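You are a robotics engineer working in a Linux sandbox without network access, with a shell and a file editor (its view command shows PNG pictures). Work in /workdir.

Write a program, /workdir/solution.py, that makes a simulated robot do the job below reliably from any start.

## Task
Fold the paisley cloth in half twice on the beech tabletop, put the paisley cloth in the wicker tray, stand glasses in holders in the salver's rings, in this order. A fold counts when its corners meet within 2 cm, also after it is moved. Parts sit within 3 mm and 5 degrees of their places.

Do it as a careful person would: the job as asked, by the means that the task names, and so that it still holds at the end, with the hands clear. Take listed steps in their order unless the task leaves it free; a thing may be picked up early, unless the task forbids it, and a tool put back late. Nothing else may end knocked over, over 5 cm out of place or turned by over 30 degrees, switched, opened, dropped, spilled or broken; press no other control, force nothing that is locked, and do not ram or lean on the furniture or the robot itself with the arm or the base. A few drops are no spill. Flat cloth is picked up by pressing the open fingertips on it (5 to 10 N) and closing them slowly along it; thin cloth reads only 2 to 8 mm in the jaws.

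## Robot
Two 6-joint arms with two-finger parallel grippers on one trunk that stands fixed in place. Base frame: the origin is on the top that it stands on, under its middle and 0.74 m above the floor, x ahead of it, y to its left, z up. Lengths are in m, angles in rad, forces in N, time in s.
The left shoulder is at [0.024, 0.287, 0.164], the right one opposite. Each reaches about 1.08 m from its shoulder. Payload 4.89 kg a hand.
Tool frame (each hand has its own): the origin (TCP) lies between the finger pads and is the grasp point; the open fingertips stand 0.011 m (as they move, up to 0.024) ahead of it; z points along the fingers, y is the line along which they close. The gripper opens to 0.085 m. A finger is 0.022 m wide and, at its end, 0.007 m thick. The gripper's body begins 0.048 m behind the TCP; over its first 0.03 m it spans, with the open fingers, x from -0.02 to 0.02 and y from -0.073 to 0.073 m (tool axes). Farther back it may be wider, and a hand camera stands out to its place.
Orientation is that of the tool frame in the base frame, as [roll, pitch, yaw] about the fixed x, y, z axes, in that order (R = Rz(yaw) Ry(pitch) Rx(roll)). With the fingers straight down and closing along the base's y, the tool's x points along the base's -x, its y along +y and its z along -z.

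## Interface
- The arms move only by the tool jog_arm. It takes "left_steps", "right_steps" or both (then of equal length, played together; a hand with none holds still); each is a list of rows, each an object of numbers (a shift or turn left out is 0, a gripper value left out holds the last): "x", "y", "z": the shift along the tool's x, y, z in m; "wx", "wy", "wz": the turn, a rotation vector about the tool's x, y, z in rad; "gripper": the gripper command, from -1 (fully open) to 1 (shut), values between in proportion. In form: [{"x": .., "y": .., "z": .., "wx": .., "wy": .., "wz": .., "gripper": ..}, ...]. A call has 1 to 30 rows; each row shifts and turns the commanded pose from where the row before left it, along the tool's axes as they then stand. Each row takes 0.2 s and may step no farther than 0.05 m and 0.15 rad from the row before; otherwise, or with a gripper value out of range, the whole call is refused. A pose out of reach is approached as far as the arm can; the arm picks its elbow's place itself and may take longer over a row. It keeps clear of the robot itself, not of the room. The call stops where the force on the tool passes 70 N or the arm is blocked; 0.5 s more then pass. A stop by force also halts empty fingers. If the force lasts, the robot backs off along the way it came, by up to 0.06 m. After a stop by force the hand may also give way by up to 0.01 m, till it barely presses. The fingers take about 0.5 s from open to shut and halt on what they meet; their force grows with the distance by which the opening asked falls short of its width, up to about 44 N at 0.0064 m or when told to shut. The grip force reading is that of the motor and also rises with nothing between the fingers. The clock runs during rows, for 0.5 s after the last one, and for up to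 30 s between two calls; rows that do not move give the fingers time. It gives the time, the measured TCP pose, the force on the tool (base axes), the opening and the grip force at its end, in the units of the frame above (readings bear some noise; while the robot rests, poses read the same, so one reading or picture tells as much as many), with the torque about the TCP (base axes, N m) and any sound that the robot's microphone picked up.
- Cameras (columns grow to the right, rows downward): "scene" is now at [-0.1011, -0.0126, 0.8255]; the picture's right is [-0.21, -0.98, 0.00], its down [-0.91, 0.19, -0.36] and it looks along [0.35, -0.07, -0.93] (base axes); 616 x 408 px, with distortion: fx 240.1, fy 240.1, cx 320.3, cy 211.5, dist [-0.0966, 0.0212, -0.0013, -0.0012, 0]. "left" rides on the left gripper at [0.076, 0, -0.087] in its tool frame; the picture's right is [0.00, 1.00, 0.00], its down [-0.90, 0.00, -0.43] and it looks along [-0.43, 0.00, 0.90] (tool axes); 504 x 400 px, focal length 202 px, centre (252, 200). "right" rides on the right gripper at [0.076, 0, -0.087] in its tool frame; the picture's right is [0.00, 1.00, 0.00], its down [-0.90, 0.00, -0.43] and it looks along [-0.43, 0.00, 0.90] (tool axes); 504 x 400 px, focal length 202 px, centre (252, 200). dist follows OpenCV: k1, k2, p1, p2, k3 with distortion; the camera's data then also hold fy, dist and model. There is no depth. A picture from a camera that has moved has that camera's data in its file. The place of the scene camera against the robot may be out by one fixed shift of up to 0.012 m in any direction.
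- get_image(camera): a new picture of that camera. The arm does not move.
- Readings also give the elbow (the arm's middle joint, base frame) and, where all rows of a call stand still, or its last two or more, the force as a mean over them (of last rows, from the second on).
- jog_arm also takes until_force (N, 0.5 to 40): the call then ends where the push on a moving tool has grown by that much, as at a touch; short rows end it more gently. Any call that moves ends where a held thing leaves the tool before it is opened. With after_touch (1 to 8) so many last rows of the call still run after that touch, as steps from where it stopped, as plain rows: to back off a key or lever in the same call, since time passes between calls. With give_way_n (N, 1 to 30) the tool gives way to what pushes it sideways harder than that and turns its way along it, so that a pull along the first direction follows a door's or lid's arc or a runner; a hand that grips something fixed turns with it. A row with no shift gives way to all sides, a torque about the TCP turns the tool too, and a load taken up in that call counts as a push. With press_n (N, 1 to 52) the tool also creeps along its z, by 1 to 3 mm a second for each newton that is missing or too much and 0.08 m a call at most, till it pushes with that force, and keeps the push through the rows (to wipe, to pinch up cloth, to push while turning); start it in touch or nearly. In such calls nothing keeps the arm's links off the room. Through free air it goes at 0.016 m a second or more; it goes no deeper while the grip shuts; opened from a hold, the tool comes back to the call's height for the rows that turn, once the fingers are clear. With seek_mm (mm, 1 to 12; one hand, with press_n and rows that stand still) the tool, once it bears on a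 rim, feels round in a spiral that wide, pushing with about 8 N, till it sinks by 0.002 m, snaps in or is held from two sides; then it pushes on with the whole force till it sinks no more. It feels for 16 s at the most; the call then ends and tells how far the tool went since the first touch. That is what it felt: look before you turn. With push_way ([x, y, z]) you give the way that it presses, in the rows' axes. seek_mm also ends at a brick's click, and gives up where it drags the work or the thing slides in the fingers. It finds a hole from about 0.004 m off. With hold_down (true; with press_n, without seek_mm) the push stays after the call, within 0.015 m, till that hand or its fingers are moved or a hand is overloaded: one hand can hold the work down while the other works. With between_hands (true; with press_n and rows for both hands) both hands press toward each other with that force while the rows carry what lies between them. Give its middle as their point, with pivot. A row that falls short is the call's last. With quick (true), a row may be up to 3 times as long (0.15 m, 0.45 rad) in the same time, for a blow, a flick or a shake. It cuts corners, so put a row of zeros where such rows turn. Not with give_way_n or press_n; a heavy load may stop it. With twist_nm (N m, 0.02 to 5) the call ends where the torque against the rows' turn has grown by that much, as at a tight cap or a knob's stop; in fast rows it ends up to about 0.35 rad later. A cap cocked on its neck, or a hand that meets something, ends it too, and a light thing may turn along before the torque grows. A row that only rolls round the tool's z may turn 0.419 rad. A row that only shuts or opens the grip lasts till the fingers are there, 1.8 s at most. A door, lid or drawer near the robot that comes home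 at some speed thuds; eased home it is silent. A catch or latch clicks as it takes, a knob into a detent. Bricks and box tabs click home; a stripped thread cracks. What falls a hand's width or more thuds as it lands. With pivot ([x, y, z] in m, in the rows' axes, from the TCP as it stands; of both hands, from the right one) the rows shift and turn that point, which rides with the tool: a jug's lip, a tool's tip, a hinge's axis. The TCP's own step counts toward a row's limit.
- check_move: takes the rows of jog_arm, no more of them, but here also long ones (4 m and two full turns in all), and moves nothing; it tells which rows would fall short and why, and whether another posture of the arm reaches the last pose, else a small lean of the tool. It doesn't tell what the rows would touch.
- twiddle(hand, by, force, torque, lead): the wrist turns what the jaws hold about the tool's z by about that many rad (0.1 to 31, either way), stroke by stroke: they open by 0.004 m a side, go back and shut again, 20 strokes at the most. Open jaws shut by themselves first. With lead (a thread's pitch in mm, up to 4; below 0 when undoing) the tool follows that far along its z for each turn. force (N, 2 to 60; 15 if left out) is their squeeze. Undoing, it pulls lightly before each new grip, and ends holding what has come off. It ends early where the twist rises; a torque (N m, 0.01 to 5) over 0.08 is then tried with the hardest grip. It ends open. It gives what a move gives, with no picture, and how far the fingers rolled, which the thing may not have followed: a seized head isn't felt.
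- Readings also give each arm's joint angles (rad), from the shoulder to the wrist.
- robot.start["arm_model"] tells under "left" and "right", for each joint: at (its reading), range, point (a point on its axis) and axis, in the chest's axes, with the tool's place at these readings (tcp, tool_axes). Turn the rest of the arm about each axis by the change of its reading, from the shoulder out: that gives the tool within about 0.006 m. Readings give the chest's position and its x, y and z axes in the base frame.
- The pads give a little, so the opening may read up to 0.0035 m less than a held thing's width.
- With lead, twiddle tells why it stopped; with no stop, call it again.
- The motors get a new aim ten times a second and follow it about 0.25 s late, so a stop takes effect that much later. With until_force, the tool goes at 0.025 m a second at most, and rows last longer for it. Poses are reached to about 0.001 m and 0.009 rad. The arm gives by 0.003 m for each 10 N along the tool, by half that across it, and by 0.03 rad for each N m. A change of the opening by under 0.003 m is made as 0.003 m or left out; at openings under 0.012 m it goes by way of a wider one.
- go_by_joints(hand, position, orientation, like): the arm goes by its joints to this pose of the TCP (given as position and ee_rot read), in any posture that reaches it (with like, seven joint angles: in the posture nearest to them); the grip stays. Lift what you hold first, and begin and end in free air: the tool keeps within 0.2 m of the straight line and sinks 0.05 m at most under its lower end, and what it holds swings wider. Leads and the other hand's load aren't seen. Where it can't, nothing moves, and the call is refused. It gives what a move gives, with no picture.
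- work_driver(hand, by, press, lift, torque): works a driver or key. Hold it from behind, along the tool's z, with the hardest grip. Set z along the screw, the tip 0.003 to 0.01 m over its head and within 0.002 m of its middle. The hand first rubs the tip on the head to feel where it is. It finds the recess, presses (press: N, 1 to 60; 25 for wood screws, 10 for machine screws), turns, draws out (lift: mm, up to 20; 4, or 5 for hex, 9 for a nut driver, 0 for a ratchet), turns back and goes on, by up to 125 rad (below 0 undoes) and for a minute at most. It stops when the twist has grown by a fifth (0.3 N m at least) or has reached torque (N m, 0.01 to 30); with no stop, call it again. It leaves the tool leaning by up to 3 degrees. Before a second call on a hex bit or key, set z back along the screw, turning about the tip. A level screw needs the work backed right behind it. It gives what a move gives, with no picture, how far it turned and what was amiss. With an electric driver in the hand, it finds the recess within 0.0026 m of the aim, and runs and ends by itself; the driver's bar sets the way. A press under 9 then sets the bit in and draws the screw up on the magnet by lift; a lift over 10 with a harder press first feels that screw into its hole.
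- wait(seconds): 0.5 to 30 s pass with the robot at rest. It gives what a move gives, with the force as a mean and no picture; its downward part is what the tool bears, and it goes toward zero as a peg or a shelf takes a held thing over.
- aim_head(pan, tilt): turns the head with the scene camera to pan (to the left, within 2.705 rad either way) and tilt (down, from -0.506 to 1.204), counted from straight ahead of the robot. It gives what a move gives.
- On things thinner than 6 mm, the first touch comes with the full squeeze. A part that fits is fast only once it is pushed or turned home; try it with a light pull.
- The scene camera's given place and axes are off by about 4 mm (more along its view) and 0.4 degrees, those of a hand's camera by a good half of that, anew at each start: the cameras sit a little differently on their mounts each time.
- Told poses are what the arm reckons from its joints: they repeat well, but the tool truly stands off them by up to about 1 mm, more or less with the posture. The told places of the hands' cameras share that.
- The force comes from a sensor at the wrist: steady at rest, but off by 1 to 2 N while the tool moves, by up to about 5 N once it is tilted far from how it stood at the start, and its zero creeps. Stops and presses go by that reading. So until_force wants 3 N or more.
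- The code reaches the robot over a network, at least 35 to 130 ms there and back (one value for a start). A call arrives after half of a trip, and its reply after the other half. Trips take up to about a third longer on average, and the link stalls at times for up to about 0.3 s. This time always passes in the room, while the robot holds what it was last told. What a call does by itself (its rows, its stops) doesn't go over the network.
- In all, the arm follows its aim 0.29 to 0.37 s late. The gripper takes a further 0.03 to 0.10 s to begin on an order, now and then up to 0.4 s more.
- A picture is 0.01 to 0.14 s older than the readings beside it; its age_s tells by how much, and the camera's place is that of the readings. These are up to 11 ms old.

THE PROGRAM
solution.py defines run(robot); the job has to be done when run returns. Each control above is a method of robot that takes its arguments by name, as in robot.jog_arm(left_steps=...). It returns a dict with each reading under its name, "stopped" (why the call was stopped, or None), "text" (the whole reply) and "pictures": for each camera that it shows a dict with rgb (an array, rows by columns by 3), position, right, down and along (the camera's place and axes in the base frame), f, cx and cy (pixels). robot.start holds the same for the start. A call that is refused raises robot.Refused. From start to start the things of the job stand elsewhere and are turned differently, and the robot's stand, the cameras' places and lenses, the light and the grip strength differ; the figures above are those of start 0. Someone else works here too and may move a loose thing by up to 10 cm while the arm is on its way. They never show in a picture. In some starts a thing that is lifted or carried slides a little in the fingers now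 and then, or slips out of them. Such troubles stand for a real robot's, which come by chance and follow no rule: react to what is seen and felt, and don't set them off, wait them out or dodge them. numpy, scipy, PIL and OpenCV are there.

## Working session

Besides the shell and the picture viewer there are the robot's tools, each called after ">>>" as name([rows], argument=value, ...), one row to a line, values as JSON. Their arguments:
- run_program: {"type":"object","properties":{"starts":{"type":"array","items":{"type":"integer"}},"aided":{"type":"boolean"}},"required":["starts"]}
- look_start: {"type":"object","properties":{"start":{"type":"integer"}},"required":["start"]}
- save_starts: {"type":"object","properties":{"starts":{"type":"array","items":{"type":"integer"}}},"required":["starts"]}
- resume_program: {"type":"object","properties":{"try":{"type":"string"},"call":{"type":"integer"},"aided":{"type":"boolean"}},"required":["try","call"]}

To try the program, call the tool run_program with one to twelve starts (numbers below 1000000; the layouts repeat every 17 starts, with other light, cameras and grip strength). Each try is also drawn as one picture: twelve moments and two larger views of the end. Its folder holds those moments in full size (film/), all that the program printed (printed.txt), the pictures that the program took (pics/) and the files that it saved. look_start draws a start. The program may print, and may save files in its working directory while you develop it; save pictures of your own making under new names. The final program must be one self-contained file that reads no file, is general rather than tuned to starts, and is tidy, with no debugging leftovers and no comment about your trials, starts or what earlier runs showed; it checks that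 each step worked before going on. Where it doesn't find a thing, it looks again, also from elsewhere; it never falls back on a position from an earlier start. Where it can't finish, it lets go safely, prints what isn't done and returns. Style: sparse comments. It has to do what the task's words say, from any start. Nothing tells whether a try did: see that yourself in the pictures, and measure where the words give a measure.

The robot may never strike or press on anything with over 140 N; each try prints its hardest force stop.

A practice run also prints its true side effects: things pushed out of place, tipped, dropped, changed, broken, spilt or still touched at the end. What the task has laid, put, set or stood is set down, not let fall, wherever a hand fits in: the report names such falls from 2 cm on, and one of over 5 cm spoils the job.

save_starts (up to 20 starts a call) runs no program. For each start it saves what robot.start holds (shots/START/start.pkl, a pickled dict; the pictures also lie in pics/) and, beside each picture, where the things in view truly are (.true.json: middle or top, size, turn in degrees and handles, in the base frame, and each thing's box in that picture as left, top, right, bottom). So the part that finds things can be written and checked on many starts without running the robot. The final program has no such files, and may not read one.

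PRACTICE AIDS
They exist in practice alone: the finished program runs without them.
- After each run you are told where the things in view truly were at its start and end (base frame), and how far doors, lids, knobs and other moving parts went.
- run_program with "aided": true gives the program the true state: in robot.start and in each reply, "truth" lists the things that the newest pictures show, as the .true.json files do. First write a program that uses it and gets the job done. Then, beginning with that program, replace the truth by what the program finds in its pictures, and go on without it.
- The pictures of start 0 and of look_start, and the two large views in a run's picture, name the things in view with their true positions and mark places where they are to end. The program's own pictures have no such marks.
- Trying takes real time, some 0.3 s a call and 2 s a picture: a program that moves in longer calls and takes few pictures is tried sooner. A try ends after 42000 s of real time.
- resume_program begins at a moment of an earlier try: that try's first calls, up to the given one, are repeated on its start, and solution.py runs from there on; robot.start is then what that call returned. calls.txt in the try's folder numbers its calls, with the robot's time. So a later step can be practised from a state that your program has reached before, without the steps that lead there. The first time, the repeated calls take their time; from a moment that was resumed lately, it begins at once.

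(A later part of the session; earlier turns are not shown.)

View /workdir/dev/m0.png

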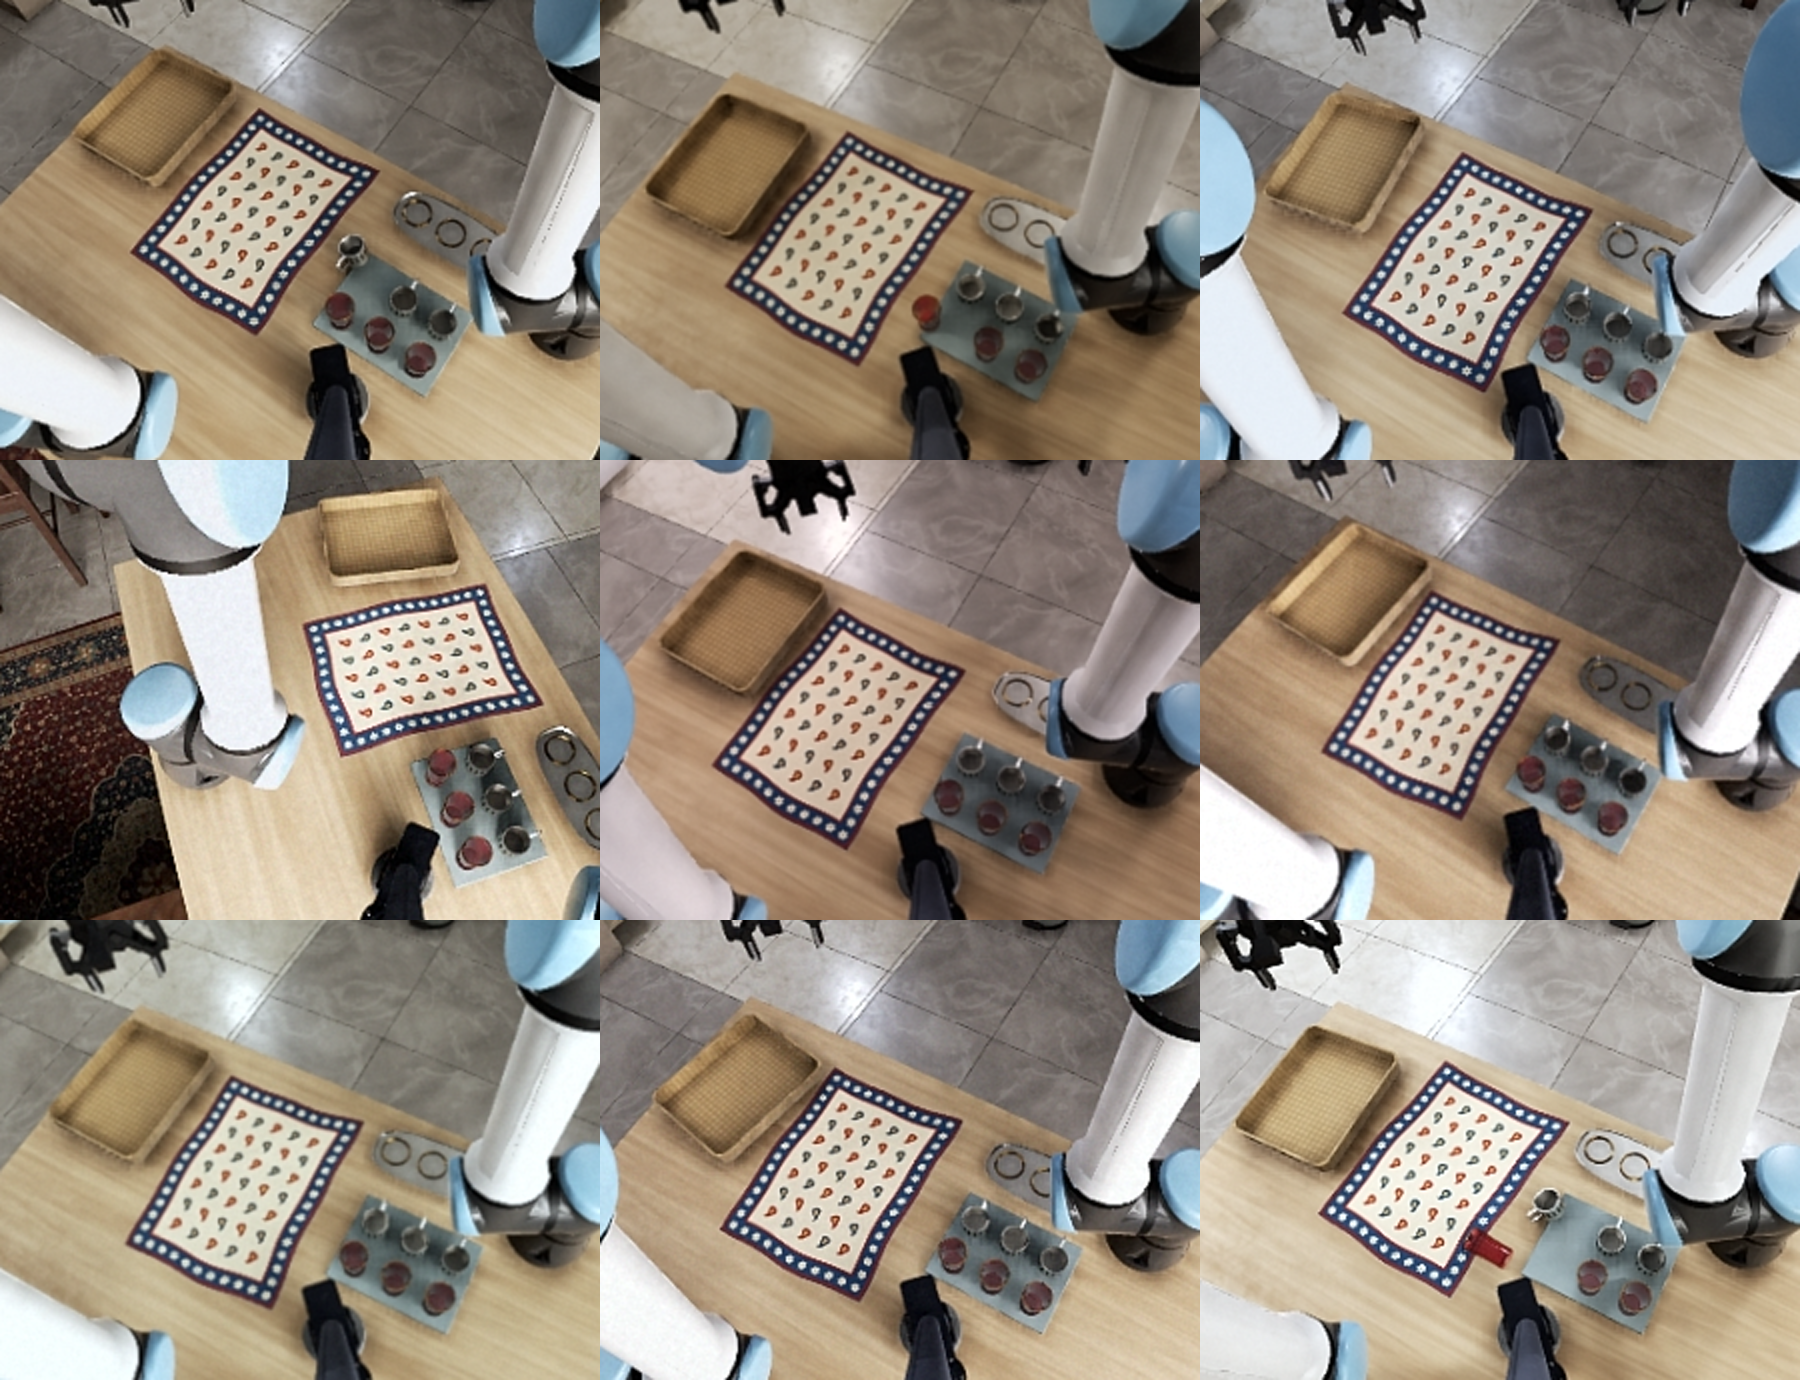

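View /workdir/dev/m1.png

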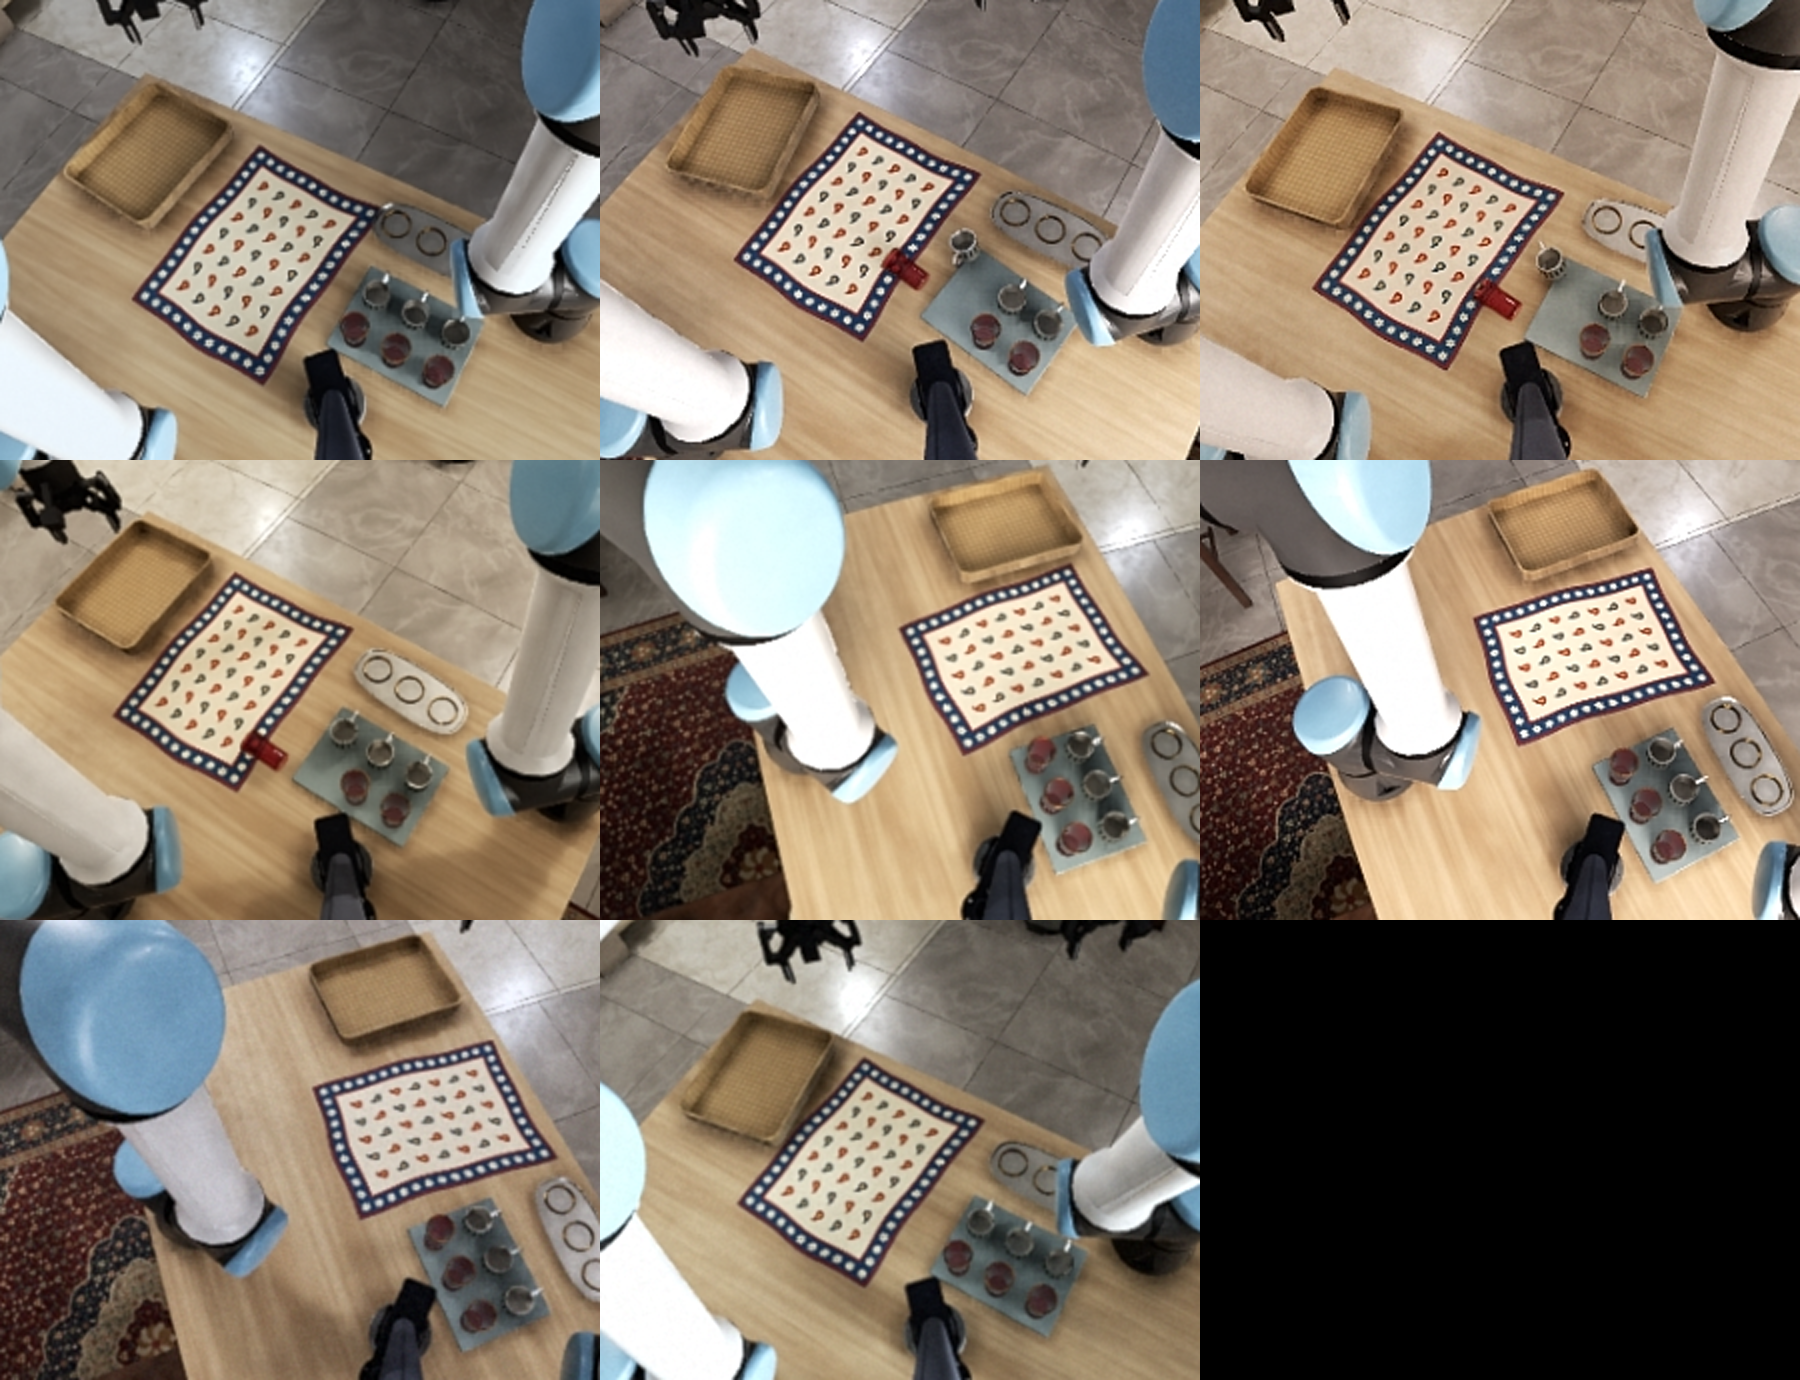

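```bash
cd /workdir; cat > solution.py <<'E'
import numpy as np, time
from scipy.spatial.transform import Rotation as Rot

def down(yaw, pitch=0.0):
    # tool x points along heading yaw
    c, s = np.cos(yaw), np.sin(yaw)
    R = np.array([[c, s, 0], [s, -c, 0], [0, 0, -1.0]])
    return R @ Rot.from_rotvec([0, pitch, 0]).as_matrix()

class Bot:
    def __init__(s, robot):
        s.r = robot; s.last = robot.start
    def pose(s, h):
        return np.array(s.last[h+'_position']), Rot.from_euler('xyz', s.last[h+'_ee_rot']).as_matrix()
    def rows(s, h, p, R, step=0.045, turn=0.14):
        p0, R0 = s.pose(h)
        w = Rot.from_matrix(R0.T @ R).as_rotvec()
        n = int(max(1, np.ceil(np.linalg.norm(p-p0)/step), np.ceil(np.linalg.norm(w)/turn)))
        out = []
        for i in range(n):
            Ri = R0 @ Rot.from_rotvec(w*i/n).as_matrix()
            d = Ri.T @ (p-p0)/n
            out.append(dict(zip(('x','y','z','wx','wy','wz'), map(float, [*d, *(w/n)]))))
        return out
    def move(s, h, p, R):
        p = np.array(p, float)
        rows = s.rows(h, p, R)
        t = time.time()
        for i in range(0, len(rows), 30):
            s.last = s.r.jog_arm(**{h+'_steps': rows[i:i+30]})
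        q, Q = s.pose(h)
        print(h, p, 'err', np.round((q-p)*1000, 1), np.round(Rot.from_matrix(Q.T@R).as_rotvec(), 3), s.last['stopped'], s.last['time'], s.last[h+'_joint angles'], list(s.last.get('pictures', {})), round(time.time()-t,2))

def run(robot):
    b = Bot(robot)
    print(robot.start.keys())
    b.move('right', [0.35, -0.15, 0.25], down(np.pi))
    print(b.last['text']); print(b.last.keys())
    r = robot.get_image(camera='right'); print(r.keys(), r['text'])
    b.move('right', [0.25, -0.13, 0.15], down(np.pi))
    robot.get_image(camera='right')
    robot.get_image(camera='scene')
    b.move('right', [0.30, -0.26, 0.15], down(np.pi))
    b.move('right', [0.30, -0.26, 0.07], down(np.pi))
    robot.get_image(camera='right')
    b.move('right', [0.30, -0.26, 0.15], down(np.pi))
    b.move('right', [0.15, -0.15, 0.15], down(np.pi*1.25))
    robot.get_image(camera='right')
    b.move('right', [0.15, -0.15, 0.11], down(np.pi*1.25))
    robot.get_image(camera='right')
    b.move('right', [0.15, -0.15, 0.15], down(np.pi*1.25))
    b.move('right', [0.15, -0.15, 0.15], down(np.pi*1.75))
    robot.get_image(camera='right')
    b.move('right', [0.097, -0.203, 0.15], down(np.pi*1.75))
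    robot.get_image(camera='right')
    robot.get_image(camera='scene')
    b.move('right', [0.032, -0.138, 0.15], down(np.pi*1.75))
    robot.get_image(camera='right')
    robot.get_image(camera='scene')
E
```

```text
(no output)
```

>>> run_program(starts=[0], aided=true)

```text
start 0: the program ran to its end; ended at 19 s after 22 calls; force stops 0; side effects: none; picture: runs/003_start0/film.png
truly, at the start (base frame, m): paisley cloth middle [0.388, 0.091, 0.001], its own corners [[0.428, -0.165, 0.001], [0.637, 0.052, 0.001], [0.351, 0.336, 0.001], [0.142, 0.119, 0.001]], 100% lying open; beech tabletop top [0.177, 0.106, 0.0], turned -45.0 degrees; bread tray top [0.656, 0.267, 0.005], turned 47.0 degrees; tea salver middle [0.263, -0.265, 0.006], turned 44.0 degrees; silver glass holder middle [0.097, -0.203, 0.029], turned 45.0 degrees; ruby glass middle [0.032, -0.138, 0.047], turned 45.0 degrees; silver glass holder middle [0.15, -0.15, 0.029], turned 45.0 degrees; ruby glass middle [0.085, -0.085, 0.047], turned 45.0 degrees; silver glass holder middle [0.246, -0.069, 0.027], turned -135.0 degrees; ruby glass middle [0.138, -0.032, 0.047], turned 45.0 degrees; wicker tray middle [0.656, 0.267, 0.018], turned 47.0 degrees
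truly, at the end (base frame, m): paisley cloth middle [0.388, 0.091, 0.001], its own corners [[0.428, -0.165, 0.001], [0.637, 0.052, 0.001], [0.351, 0.336, 0.001], [0.142, 0.119, 0.001]], 100% lying open; beech tabletop top [0.177, 0.106, 0.0], turned -45.0 degrees; bread tray top [0.656, 0.267, 0.005], turned 47.0 degrees; tea salver middle [0.263, -0.265, 0.006], turned 44.0 degrees; silver glass holder middle [0.097, -0.203, 0.029], turned 45.0 degrees; ruby glass middle [0.032, -0.138, 0.047], turned 45.0 degrees; silver glass holder middle [0.15, -0.15, 0.029], turned 45.0 degrees; ruby glass middle [0.085, -0.085, 0.047], turned 45.0 degrees; silver glass holder middle [0.246, -0.069, 0.027], turned -135.0 degrees; ruby glass middle [0.138, -0.032, 0.047], turned 45.0 degrees; tea glass board middle [0.12, -0.12, 0.004], turned 45.0 degrees; wicker tray middle [0.656, 0.267, 0.018], turned 47.0 degrees
0.0853
left_finger_force: 0.1
left_joint angles: [0.267, 0.101, 0.0, 1.492, 1.593, 1.571, 0.267]
left_elbow: [0.1, 0.402, 0.587]
right_position: [0.3498, -0.1504, 0.2502]
right_ee_rot: [-3.14, 0.003, -3.141]
right_force: [0.1, 0.2, 0.4]
right_torque: [-0.03, 0.01, 0.0]
right_grip_width: 0.0853
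right_finger_force: 0.0
right_joint angles: [0.407, -0.265, 0.0, 2.047, 1.784, 1.574, 0.407]
right_elbow: [-0.0451, -0.4581, 0.5741]
right joints allow a turn about the tool's z of: [2.618, -3.316]
chest position: [0.0, -0.0001, 0.1639]
chest axes: [[1.0, 0.0, 0.0], [0.0, 1.0, 0.0], [0.0, 0.0, 1.0]]
head pan, tilt: [-0.209, 1.206]
dict_keys(['stopped', 'text', 'time', 'left_position', 'left_ee_rot', 'left_force', 'left_torque', 'left_grip_width', 'left_finger_force', 'left_joint angles', 'left_elbow', 'right_position', 'right_ee_rot', 'right_force', 'right_torque', 'right_grip_width', 'right_finger_force', 'right_joint angles', 'right_elbow', "right joints allow a turn about the tool's z of", 'chest position', 'chest axes', 'head pan, tilt', 'truth', 'pictures'])
dict_keys(['stopped', 'text', 'taken', 'truth', 'pictures']) taken
right [ 0.25 -0.13  0.15] err [-0.5 -0.2  0.2] [-0.     0.002  0.001] None 4.3 [0.595, -0.312, 0.0, 2.351, 2.039, 1.573, 0.595] [] 4.58
right [ 0.3  -0.26  0.15] err [-0.5  0.5 -0.1] [ 0.004 -0.003  0.001] None 6.2 [0.105, -0.517, 0.0, 2.456, 1.937, 1.567, 0.105] [] 4.12
right [ 0.3  -0.26  0.07] err [ 0.4 -0.3  0. ] [-0.002 -0.005  0.   ] None 7.4 [0.105, -0.346, 0.0, 2.613, 2.262, 1.571, 0.103] [] 3.45
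right [ 0.3  -0.26  0.15] err [-0.3 -0.3 -0.1] [-0.001  0.005 -0.   ] None 8.7 [0.105, -0.522, 0.0, 2.461, 1.944, 1.571, 0.105] [] 3.14
right [ 0.15 -0.15  0.15] err [0.1 0.6 0.1] [-0.002 -0.003 -0.003] None 10.7 [0.761, -0.527, 0.0, 2.459, 1.929, 1.573, -0.021] [] 6.33
right [ 0.15 -0.15  0.11] err [ 0.1 -0.4  0.7] [0.007 0.002 0.005] None 11.7 [0.752, -0.471, 0.0, 2.548, 2.079, 1.564, -0.038] [] 3.26
right [ 0.15 -0.15  0.15] err [ 0.   0.7 -0.9] [-0.006  0.002 -0.004] None 12.8 [0.766, -0.527, 0.0, 2.464, 1.939, 1.576, -0.014] [] 2.35
right [ 0.15 -0.15  0.15] err [0.  0.2 0.7] [0.006 0.005 0.   ] None 16.0 [0.754, -0.531, 0.0, 2.459, 1.923, 1.566, -1.602] [] 8.56
right [ 0.097 -0.203  0.15 ] err [ 0.3  0.3 -0.9] [-0.004 -0.002  0.   ] None 17.3 [0.749, -0.827, 0.0, 2.553, 1.73, 1.573, -1.606] [] 3.68
right [ 0.032 -0.138  0.15 ] err [ 0.2 -0.6  0.1] [ 0.002 -0.005  0.   ] None 19.0 [1.18, -0.536, 0.0, 2.464, 1.925, 1.574, -1.176] [] 4.59
```

```bash
cd /workdir; ls runs/003_start0 runs/003_start0/pics; cat runs/003_start0/calls.txt | cut -c1-200 | head -30; cat > dev/mont.py <<'E'
import sys,cv2,numpy as np
# mont.py out cols scale files...
out,cols,sc=sys.argv[1],int(sys.argv[2]),float(sys.argv[3])
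ims=[]
for f in sys.argv[4:]:
    im=cv2.imread(f); im=cv2.resize(im,None,fx=sc,fy=sc,interpolation=cv2.INTER_CUBIC if sc>1 else cv2.INTER_AREA)
    cv2.putText(im,f.split('/')[-1][:-4],(3,14),0,0.5,(0,255,255),1); ims.append(im)
H=max(i.shape[0] for i in ims);W=max(i.shape[1] for i in ims)
rows=-(-len(ims)//cols)
M=np.zeros((rows*H,cols*W,3),np.uint8)
for k,i in enumerate(ims): M[k//cols*H:k//cols*H+i.shape[0],k%cols*W:k%cols*W+i.shape[1]]=i
cv2.imwrite(out,M)
E
python3 dev/mont.py dev/a.png 2 2 $(ls runs/003_start0/pics/*right.png | sed -n '3,6p')
```

```text
runs/003_start0:
calls.txt
film
film.png
pics
printed.txt
solution.py

runs/003_start0/pics:
000_left.json
000_left.png
000_right.json
000_right.png
000_scene.json
000_scene.png
002_right.json
002_right.png
004_right.json
004_right.png
005_scene.json
005_scene.png
008_right.json
008_right.png
012_right.json
012_right.png
014_right.json
014_right.png
018_right.json
018_right.png
020_right.json
020_right.png
021_scene.json
021_scene.png
023_right.json
023_right.png
024_scene.json
024_scene.png
1 2.6 s jog_arm
2 2.7 s get_image
3 4.3 s jog_arm
4 4.5 s get_image
5 4.6 s get_image
6 6.2 s jog_arm
7 7.4 s jog_arm
8 7.5 s get_image
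9 8.7 s jog_arm
10 10.7 s jog_arm
11 10.8 s get_image
12 11.7 s jog_arm
13 11.8 s get_image
14 12.8 s jog_arm
15 16.0 s jog_arm
16 16.1 s get_image
17 17.3 s jog_arm
18 17.4 s get_image
19 17.6 s get_image
20 19.0 s jog_arm
21 19.1 s get_image
22 19.2 s get_image
```

View /workdir/dev/a.png

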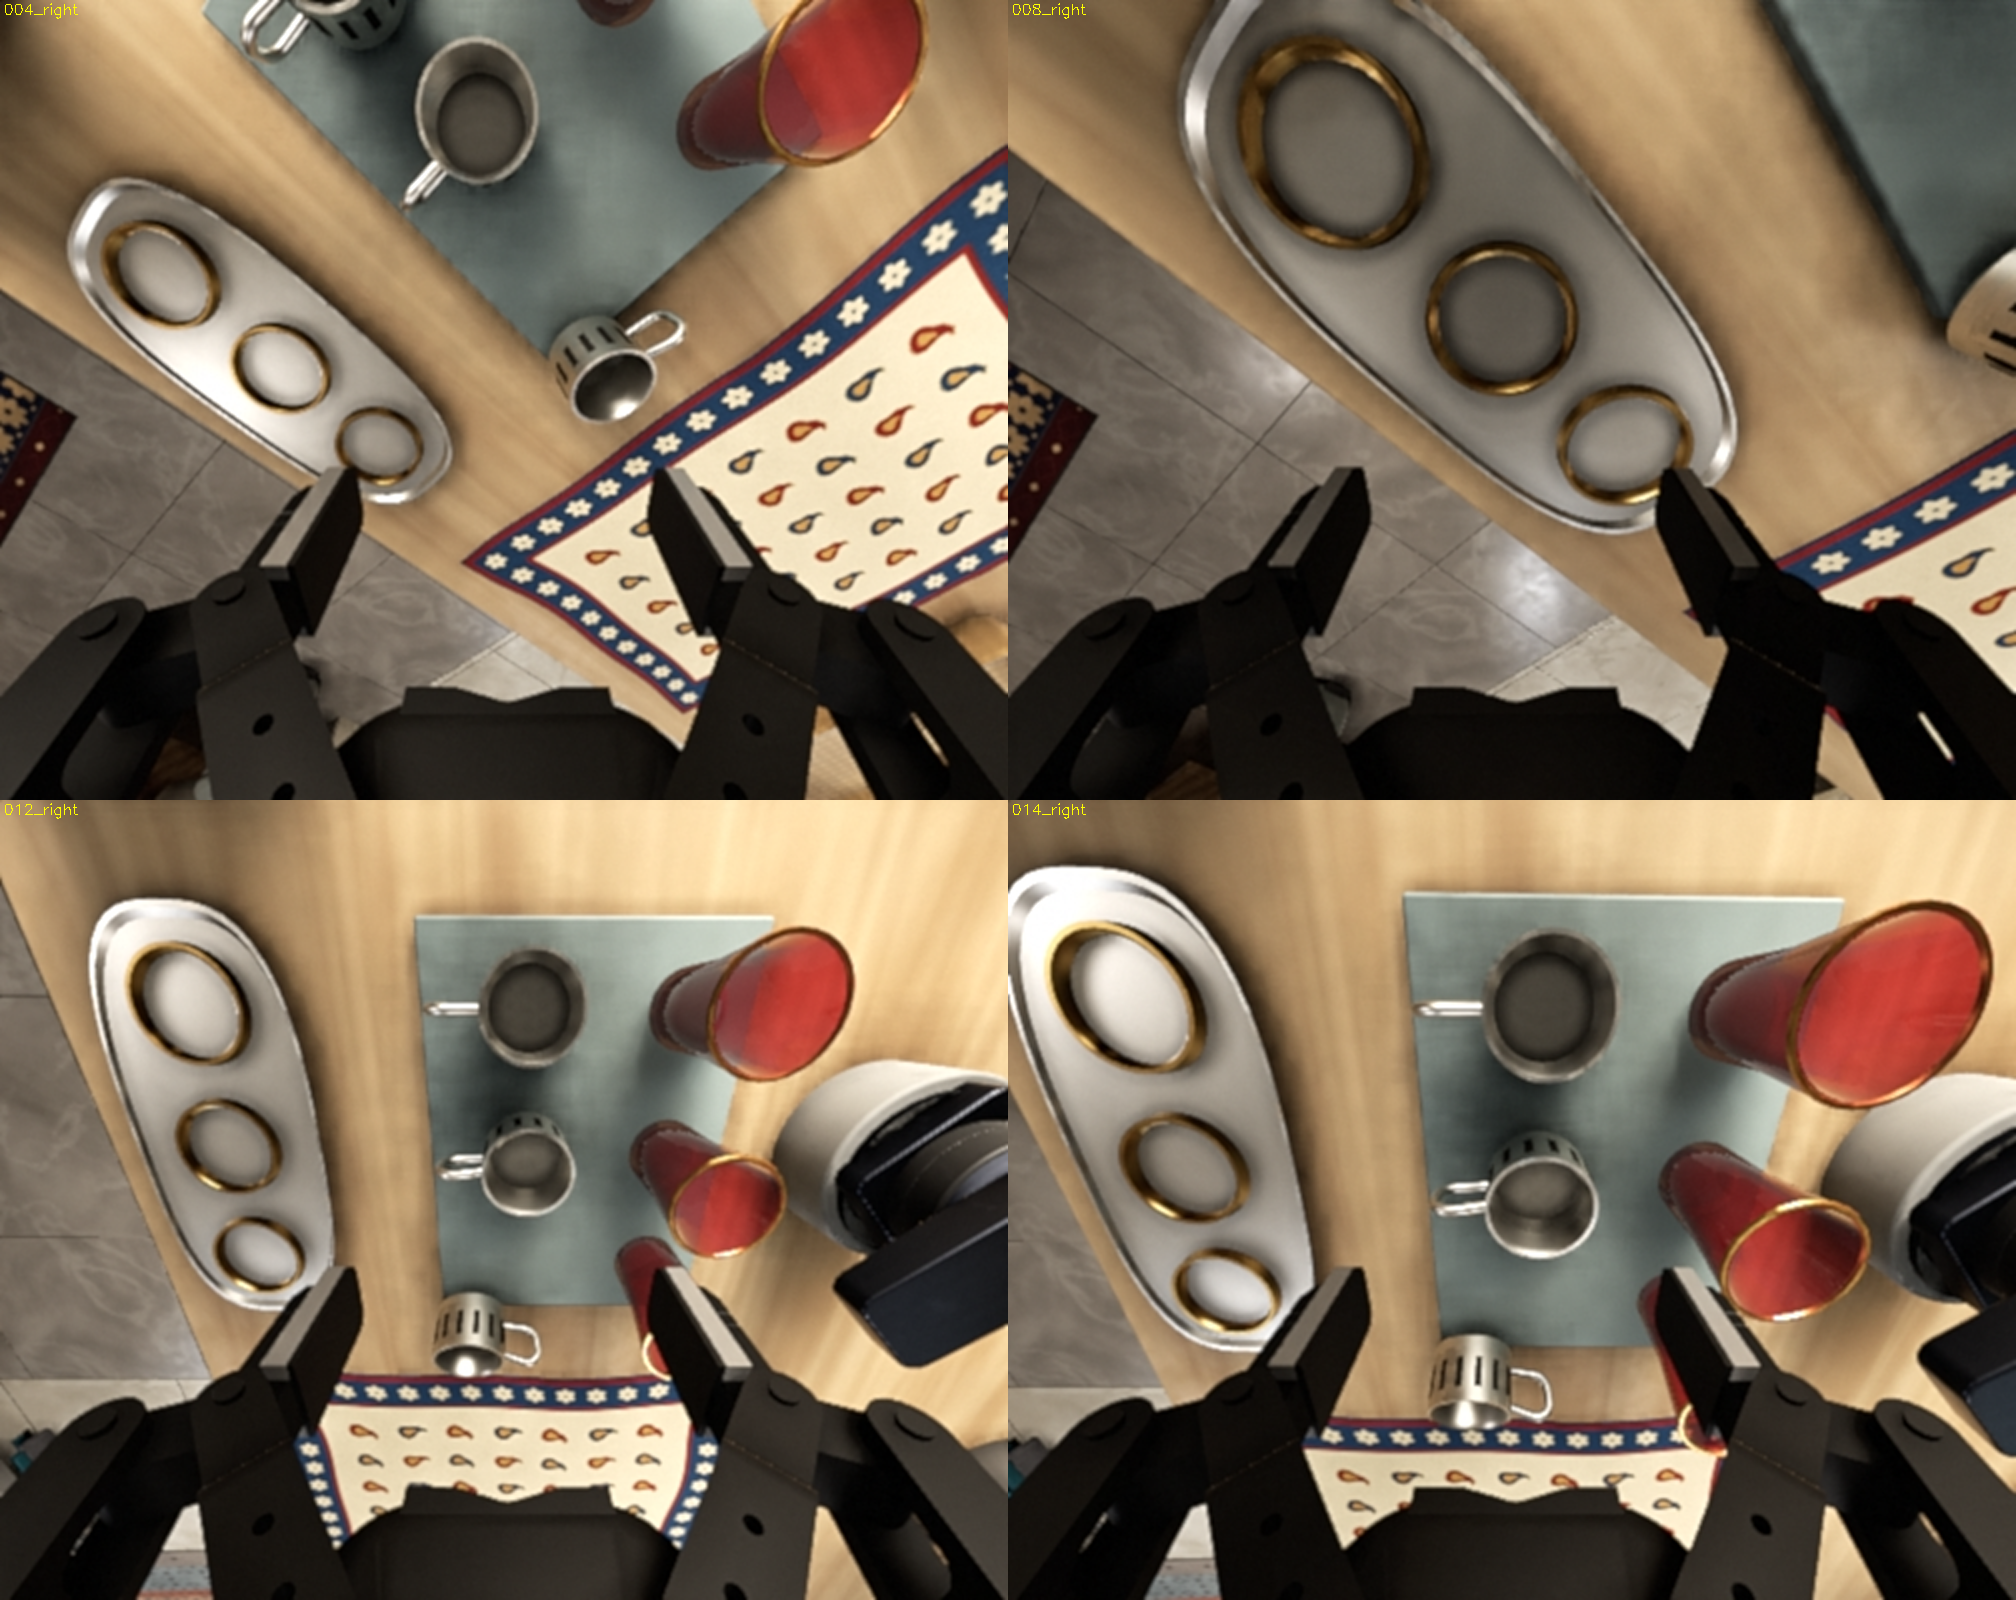

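View /workdir/runs/003_start0/film.png

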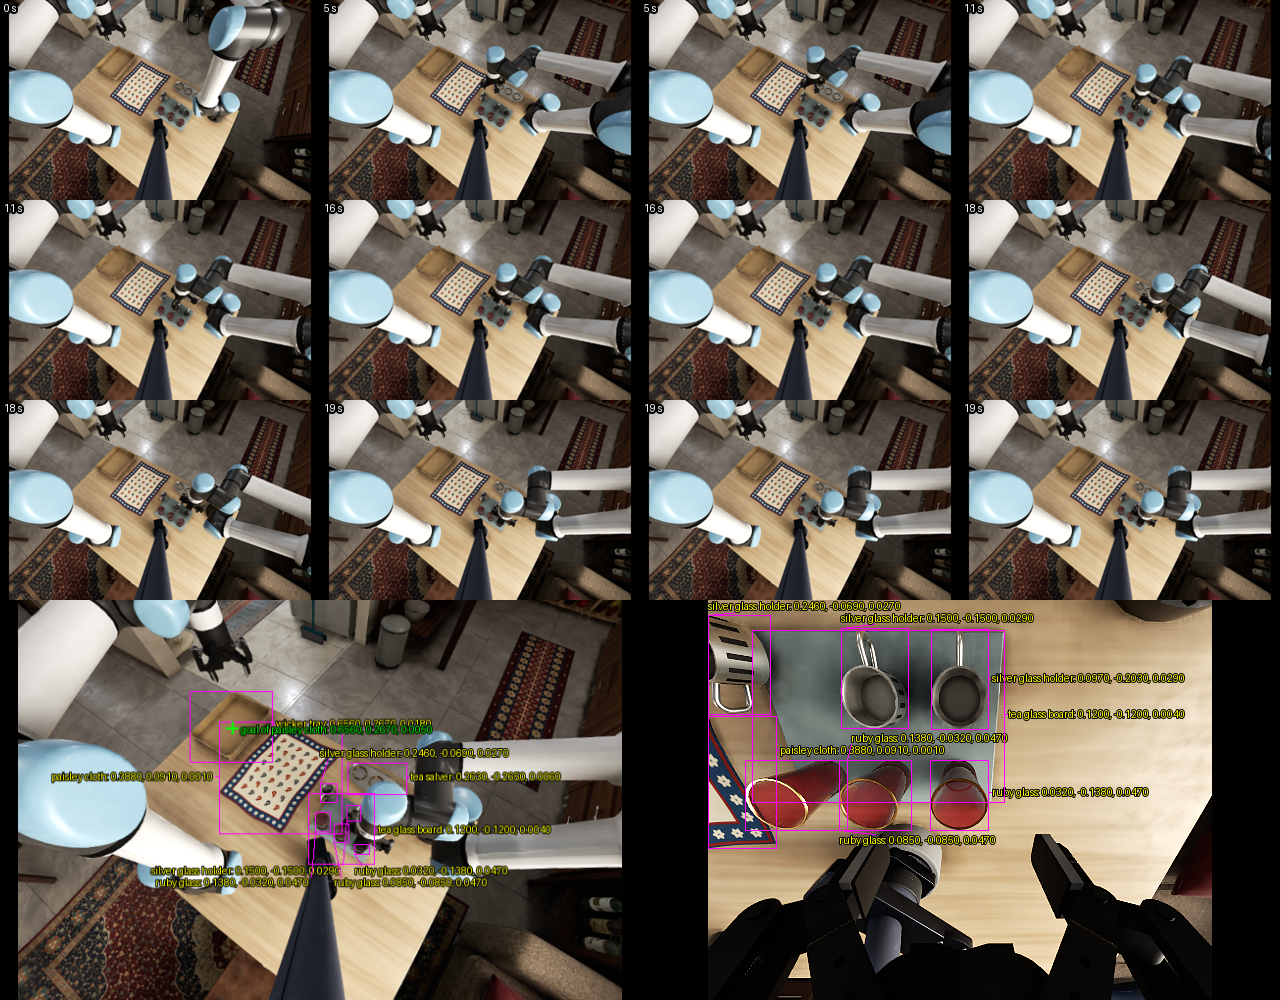

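```bash
cd /workdir; cat > dev/lib0.py <<'E'
import numpy as np, time
from scipy.spatial.transform import Rotation as Rot
np.set_printoptions(suppress=True, precision=4, linewidth=160)
Z = np.array([0, 0, 1.0])
def unit(v): return np.asarray(v, float) / np.linalg.norm(v)
def rot(axis, a): return Rot.from_rotvec(unit(axis) * a).as_matrix()
def down(yaw):
    c, s = np.cos(yaw), np.sin(yaw)
    return np.array([[c, s, 0], [s, -c, 0], [0, 0, -1.0]])
def hd(v): return np.arctan2(v[1], v[0])
def grip(w): return float(np.clip(1 - 2 * w / 0.085, -1, 1))
KEYS = ('x', 'y', 'z', 'wx', 'wy', 'wz')
class Bot:
    def __init__(s, robot):
        s.r = robot; s.last = robot.start
    def pose(s, h):
        return np.array(s.last[h+'_position']), Rot.from_euler('xyz', s.last[h+'_ee_rot']).as_matrix()
    def jog(s, **k):
        s.last = s.r.jog_arm(**k)
        if s.last['stopped']: print('STOP', s.last['stopped'])
        return s.last
    def path(s, ways, step=0.045, turn=0.14, **kw):
        cur = {h: s.pose(h) for h in ways}; rows = {h: [] for h in ways}
        for k in range(len(next(iter(ways.values())))):
            n = 1
            for h in ways:
                p, R = ways[h][k][:2]
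                n = max(n, np.ceil(np.linalg.norm(p-cur[h][0])/step), np.ceil(Rot.from_matrix(cur[h][1].T@R).magnitude()/turn))
            for h in ways:
                p, R = ways[h][k][:2]; p0, R0 = cur[h]
                w = Rot.from_matrix(R0.T @ R).as_rotvec()
                for i in range(int(n)):
                    d = (R0 @ Rot.from_rotvec(w*i/n).as_matrix()).T @ (p-p0)/n
                    rows[h].append(dict(zip(KEYS, map(float, [*d, *(w/n)]))))
                    if len(ways[h][k]) > 2: rows[h][-1]['gripper'] = grip(ways[h][k][2])
                cur[h] = (np.array(p, float), R)
        for i in range(0, len(rows[h]), 30):
            if s.jog(**{h+'_steps': rows[h][i:i+30] for h in ways}, **kw)['stopped']: break
    def move(s, h, p, R=None, w=None, **kw):
        if R is None: R = s.pose(h)[1]
        s.path({h: [(np.array(p, float), R) + (() if w is None else (w,))]}, **kw)
    def st(s, h, tag=''):
        L = s.last
        print(tag, h, 't', L['time'], 'p', L[h+'_position'], 'F', L[h+'_force'], 'w', L[h+'_grip_width'], 'gf', L[h+'_finger_force'])
    def things(s, name):
        t = s.last['truth']
        if isinstance(t, dict): t = t['things']
        return [x for x in t if x['name'] == name]
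    def corners(s):
        return np.array(s.things('paisley cloth')[0]['own_corners'])
    def pic(s, c):
        r = s.r.get_image(camera=c)
        if 'truth' in r: s.last = dict(s.last, truth=r['truth'])
        return r['pictures'][c]
E
cat > dev/e.py <<'E'
def pinch(b, h, p, R, w, F=7):
    b.move(h, [p[0], p[1], 0.10], R, w)
    b.move(h, [p[0], p[1], 0.033], R)
    b.st(h, 'above')
    b.move(h, [p[0], p[1], 0.010], R, until_force=4, step=0.003)
    b.st(h, 'touch')
    b.pic(h)
    n = int(w/0.004)
    b.jog(**{h+'_steps': [{}]*3+[{'gripper': grip(w*(1-(i+1)/n))} for i in range(n)]+[{}]*2}, press_n=F)
    print(b.last['text'][:300] if b.last['stopped'] else '')
    b.st(h, 'shut'); b.pic(h); print(b.corners())
def run(robot):
    b = Bot(robot)
    c = b.corners(); print(c)
    u = unit(c[1]-c[0]); v = unit(c[3]-c[0])
    h = 'right'
    # across the short edge, one finger off the cloth
    R = down(hd(-u))
    p = c[0] + 0.025*u + 0.012*v
    pinch(b, h, p, R, 0.04)
    b.move(h, [p[0], p[1], 0.08]+0.03*v, step=0.02); b.st(h, 'lift'); b.pic(h); print(b.corners())
    b.move(h, [p[0], p[1], 0.027], step=0.02); b.move(h, [p[0], p[1], 0.027], w=0.04); b.move(h, [p[0], p[1], 0.08]); b.pic(h); print(b.corners())
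    # both fingers on the cloth
    p = c[1] - 0.025*u + 0.03*v
    pinch(b, h, p, R, 0.04)
    b.move(h, [p[0], p[1], 0.08]+0.03*v, step=0.02); b.st(h, 'lift'); b.pic(h); print(b.corners())
    b.move(h, [p[0], p[1], 0.027], step=0.02); b.move(h, [p[0], p[1], 0.027], w=0.04); b.move(h, [p[0], p[1], 0.08]); b.pic(h); print(b.corners())
E
cat dev/lib0.py dev/e.py > solution.py
```

```text
(no output)
```

>>> run_program(starts=[5], aided=true)

```text
start 5: the program ran to its end; ended at 40 s after 25 calls; force stops 0; side effects: none; picture: runs/004_start5/film.png
truly, at the start (base frame, m): paisley cloth middle [0.353, 0.098, 0.001], its own corners [[0.414, -0.153, 0.001], [0.604, 0.081, 0.001], [0.295, 0.339, 0.001], [0.105, 0.105, 0.001]], 100% lying open; beech tabletop top [0.177, 0.106, 0.0], turned -45.0 degrees; bread tray top [0.633, 0.243, 0.005], turned 44.0 degrees; tea salver middle [0.255, -0.26, 0.006], turned 42.0 degrees; silver glass holder middle [0.097, -0.203, 0.029], turned 45.0 degrees; ruby glass middle [0.032, -0.138, 0.047], turned 45.0 degrees; silver glass holder middle [0.15, -0.15, 0.029], turned 45.0 degrees; ruby glass middle [0.085, -0.085, 0.047], turned 45.0 degrees; silver glass holder middle [0.203, -0.097, 0.029], turned 45.0 degrees; ruby glass middle [0.138, -0.032, 0.047], turned 45.0 degrees; wicker tray middle [0.633, 0.243, 0.018], turned 44.0 degrees
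truly, at the end (base frame, m): paisley cloth middle [0.358, 0.086, 0.001], its own corners [[0.413, -0.147, 0.016], [0.607, 0.07, 0.001], [0.294, 0.324, 0.001], [0.111, 0.084, 0.001]], 100% lying open; beech tabletop top [0.177, 0.106, 0.0], turned -45.0 degrees; bread tray top [0.633, 0.243, 0.005], turned 44.0 degrees; tea salver middle [0.255, -0.26, 0.006], turned 42.0 degrees; silver glass holder middle [0.097, -0.203, 0.029], turned 45.0 degrees; ruby glass middle [0.032, -0.138, 0.047], turned 45.0 degrees; silver glass holder middle [0.15, -0.15, 0.029], turned 45.0 degrees; ruby glass middle [0.085, -0.085, 0.047], turned 45.0 degrees; silver glass holder middle [0.203, -0.097, 0.029], turned 45.0 degrees; ruby glass middle [0.138, -0.032, 0.047], turned 45.0 degrees; wicker tray middle [0.633, 0.243, 0.018], turned 44.0 degrees; tea glass board middle [0.12, -0.12, 0.004], turned 45.0 degrees
truly, parts that move: green gift box front wall turns from 90 (shut) to 0 (open) degrees: 0 at the start, 0 to 0 on the way, 0 at the end; green gift box right front ear turns from 90 (shut) to 0 (open) degrees: -0 at the start, -0 to -0 on the way, -0 at the end
[[ 0.414 -0.153  0.001]
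 [ 0.604  0.081  0.001]
 [ 0.295  0.339  0.001]
 [ 0.105  0.105  0.001]]
above right t 3.6 p [0.4204, -0.1266, 0.0335] F [0.4, -0.2, 0.3] w 0.04 gf 0.0
STOP stopped in row 5 (right hand): the force on the tool changed by as much as was asked; the commanded pose now lies on the row's line, as far along as the tool got
touch right t 5.3 p [0.4208, -0.1265, 0.0244] F [0.2, 0.2, 1.4] w 0.0405 gf 0.2

shut right t 14.2 p [0.4212, -0.1259, 0.026] F [-1.3, -0.8, 6.2] w 0.0032 gf 5.0
[[ 0.407 -0.144  0.001]
 [ 0.608  0.071  0.001]
 [ 0.294  0.324  0.001]
 [ 0.111  0.083  0.001]]
lift right t 15.8 p [0.3968, -0.1073, 0.0775] F [0.1, 0.2, -0.4] w 0.0019 gf 3.2
[[ 0.384 -0.118  0.039]
 [ 0.605  0.067  0.002]
 [ 0.294  0.323  0.001]
 [ 0.111  0.084  0.001]]
[[ 0.413 -0.147  0.016]
 [ 0.607  0.07   0.001]
 [ 0.294  0.324  0.001]
 [ 0.111  0.084  0.001]]
above right t 22.0 p [0.5155, 0.0114, 0.092] F [-0.2, -0.1, -0.1] w 0.04 gf 0.1
touch right t 31.4 p [0.5155, 0.0113, 0.092] F [-0.1, -0.2, 0.1] w 0.04 gf 0.0

shut right t 35.1 p [0.5156, 0.011, 0.0545] F [0.0, 0.3, 0.2] w 0.0 gf 16.4
[[ 0.413 -0.147  0.016]
 [ 0.607  0.07   0.001]
 [ 0.294  0.324  0.001]
 [ 0.111  0.084  0.001]]
lift right t 36.3 p [0.5202, 0.0279, 0.0588] F [-0.2, -0.4, -0.2] w 0.0 gf 16.8
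[[ 0.413 -0.147  0.016]
 [ 0.607  0.07   0.001]
 [ 0.294  0.324  0.001]
 [ 0.111  0.084  0.001]]
[[ 0.413 -0.147  0.016]
 [ 0.607  0.07   0.001]
 [ 0.294  0.324  0.001]
 [ 0.111  0.084  0.001]]
```

```bash
cd /workdir; ls runs/004_start5/pics | grep png; cat > dev/crop.py <<'E'
import sys,cv2,numpy as np
# crop.py out cols scale x0 y0 x1 y1 files...
out,cols,sc=sys.argv[1],int(sys.argv[2]),float(sys.argv[3]); x0,y0,x1,y1=map(int,sys.argv[4:8])
ims=[]
for f in sys.argv[8:]:
    im=cv2.imread(f)[y0:y1,x0:x1]; im=cv2.resize(im,None,fx=sc,fy=sc,interpolation=cv2.INTER_CUBIC if sc>1 else cv2.INTER_AREA)
    cv2.putText(im,f.split('/')[-1][:-4],(3,14),0,0.5,(0,255,255),1); ims.append(im)
H=max(i.shape[0] for i in ims);W=max(i.shape[1] for i in ims)
rows=-(-len(ims)//cols)
M=np.zeros((rows*H,cols*W,3),np.uint8)
for k,i in enumerate(ims): M[k//cols*H:k//cols*H+i.shape[0],k%cols*W:k%cols*W+i.shape[1]]=i
cv2.imwrite(out,M)
E
python3 dev/crop.py dev/a.png 2 2 110 110 400 320 $(ls runs/004_start5/pics/*right.png | sed -n '2,5p'); ls runs/004_start5/film
```

```text
000_left.png
000_right.png
000_scene.png
005_right.png
008_right.png
010_right.png
015_right.png
021_right.png
024_right.png
026_right.png
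030_right.png
00_0s.png
01_5s.png
02_5s.png
03_14s.png
04_14s.png
05_19s.png
06_19s.png
07_29s.png
08_29s.png
09_35s.png
10_35s.png
11_40s.png
```

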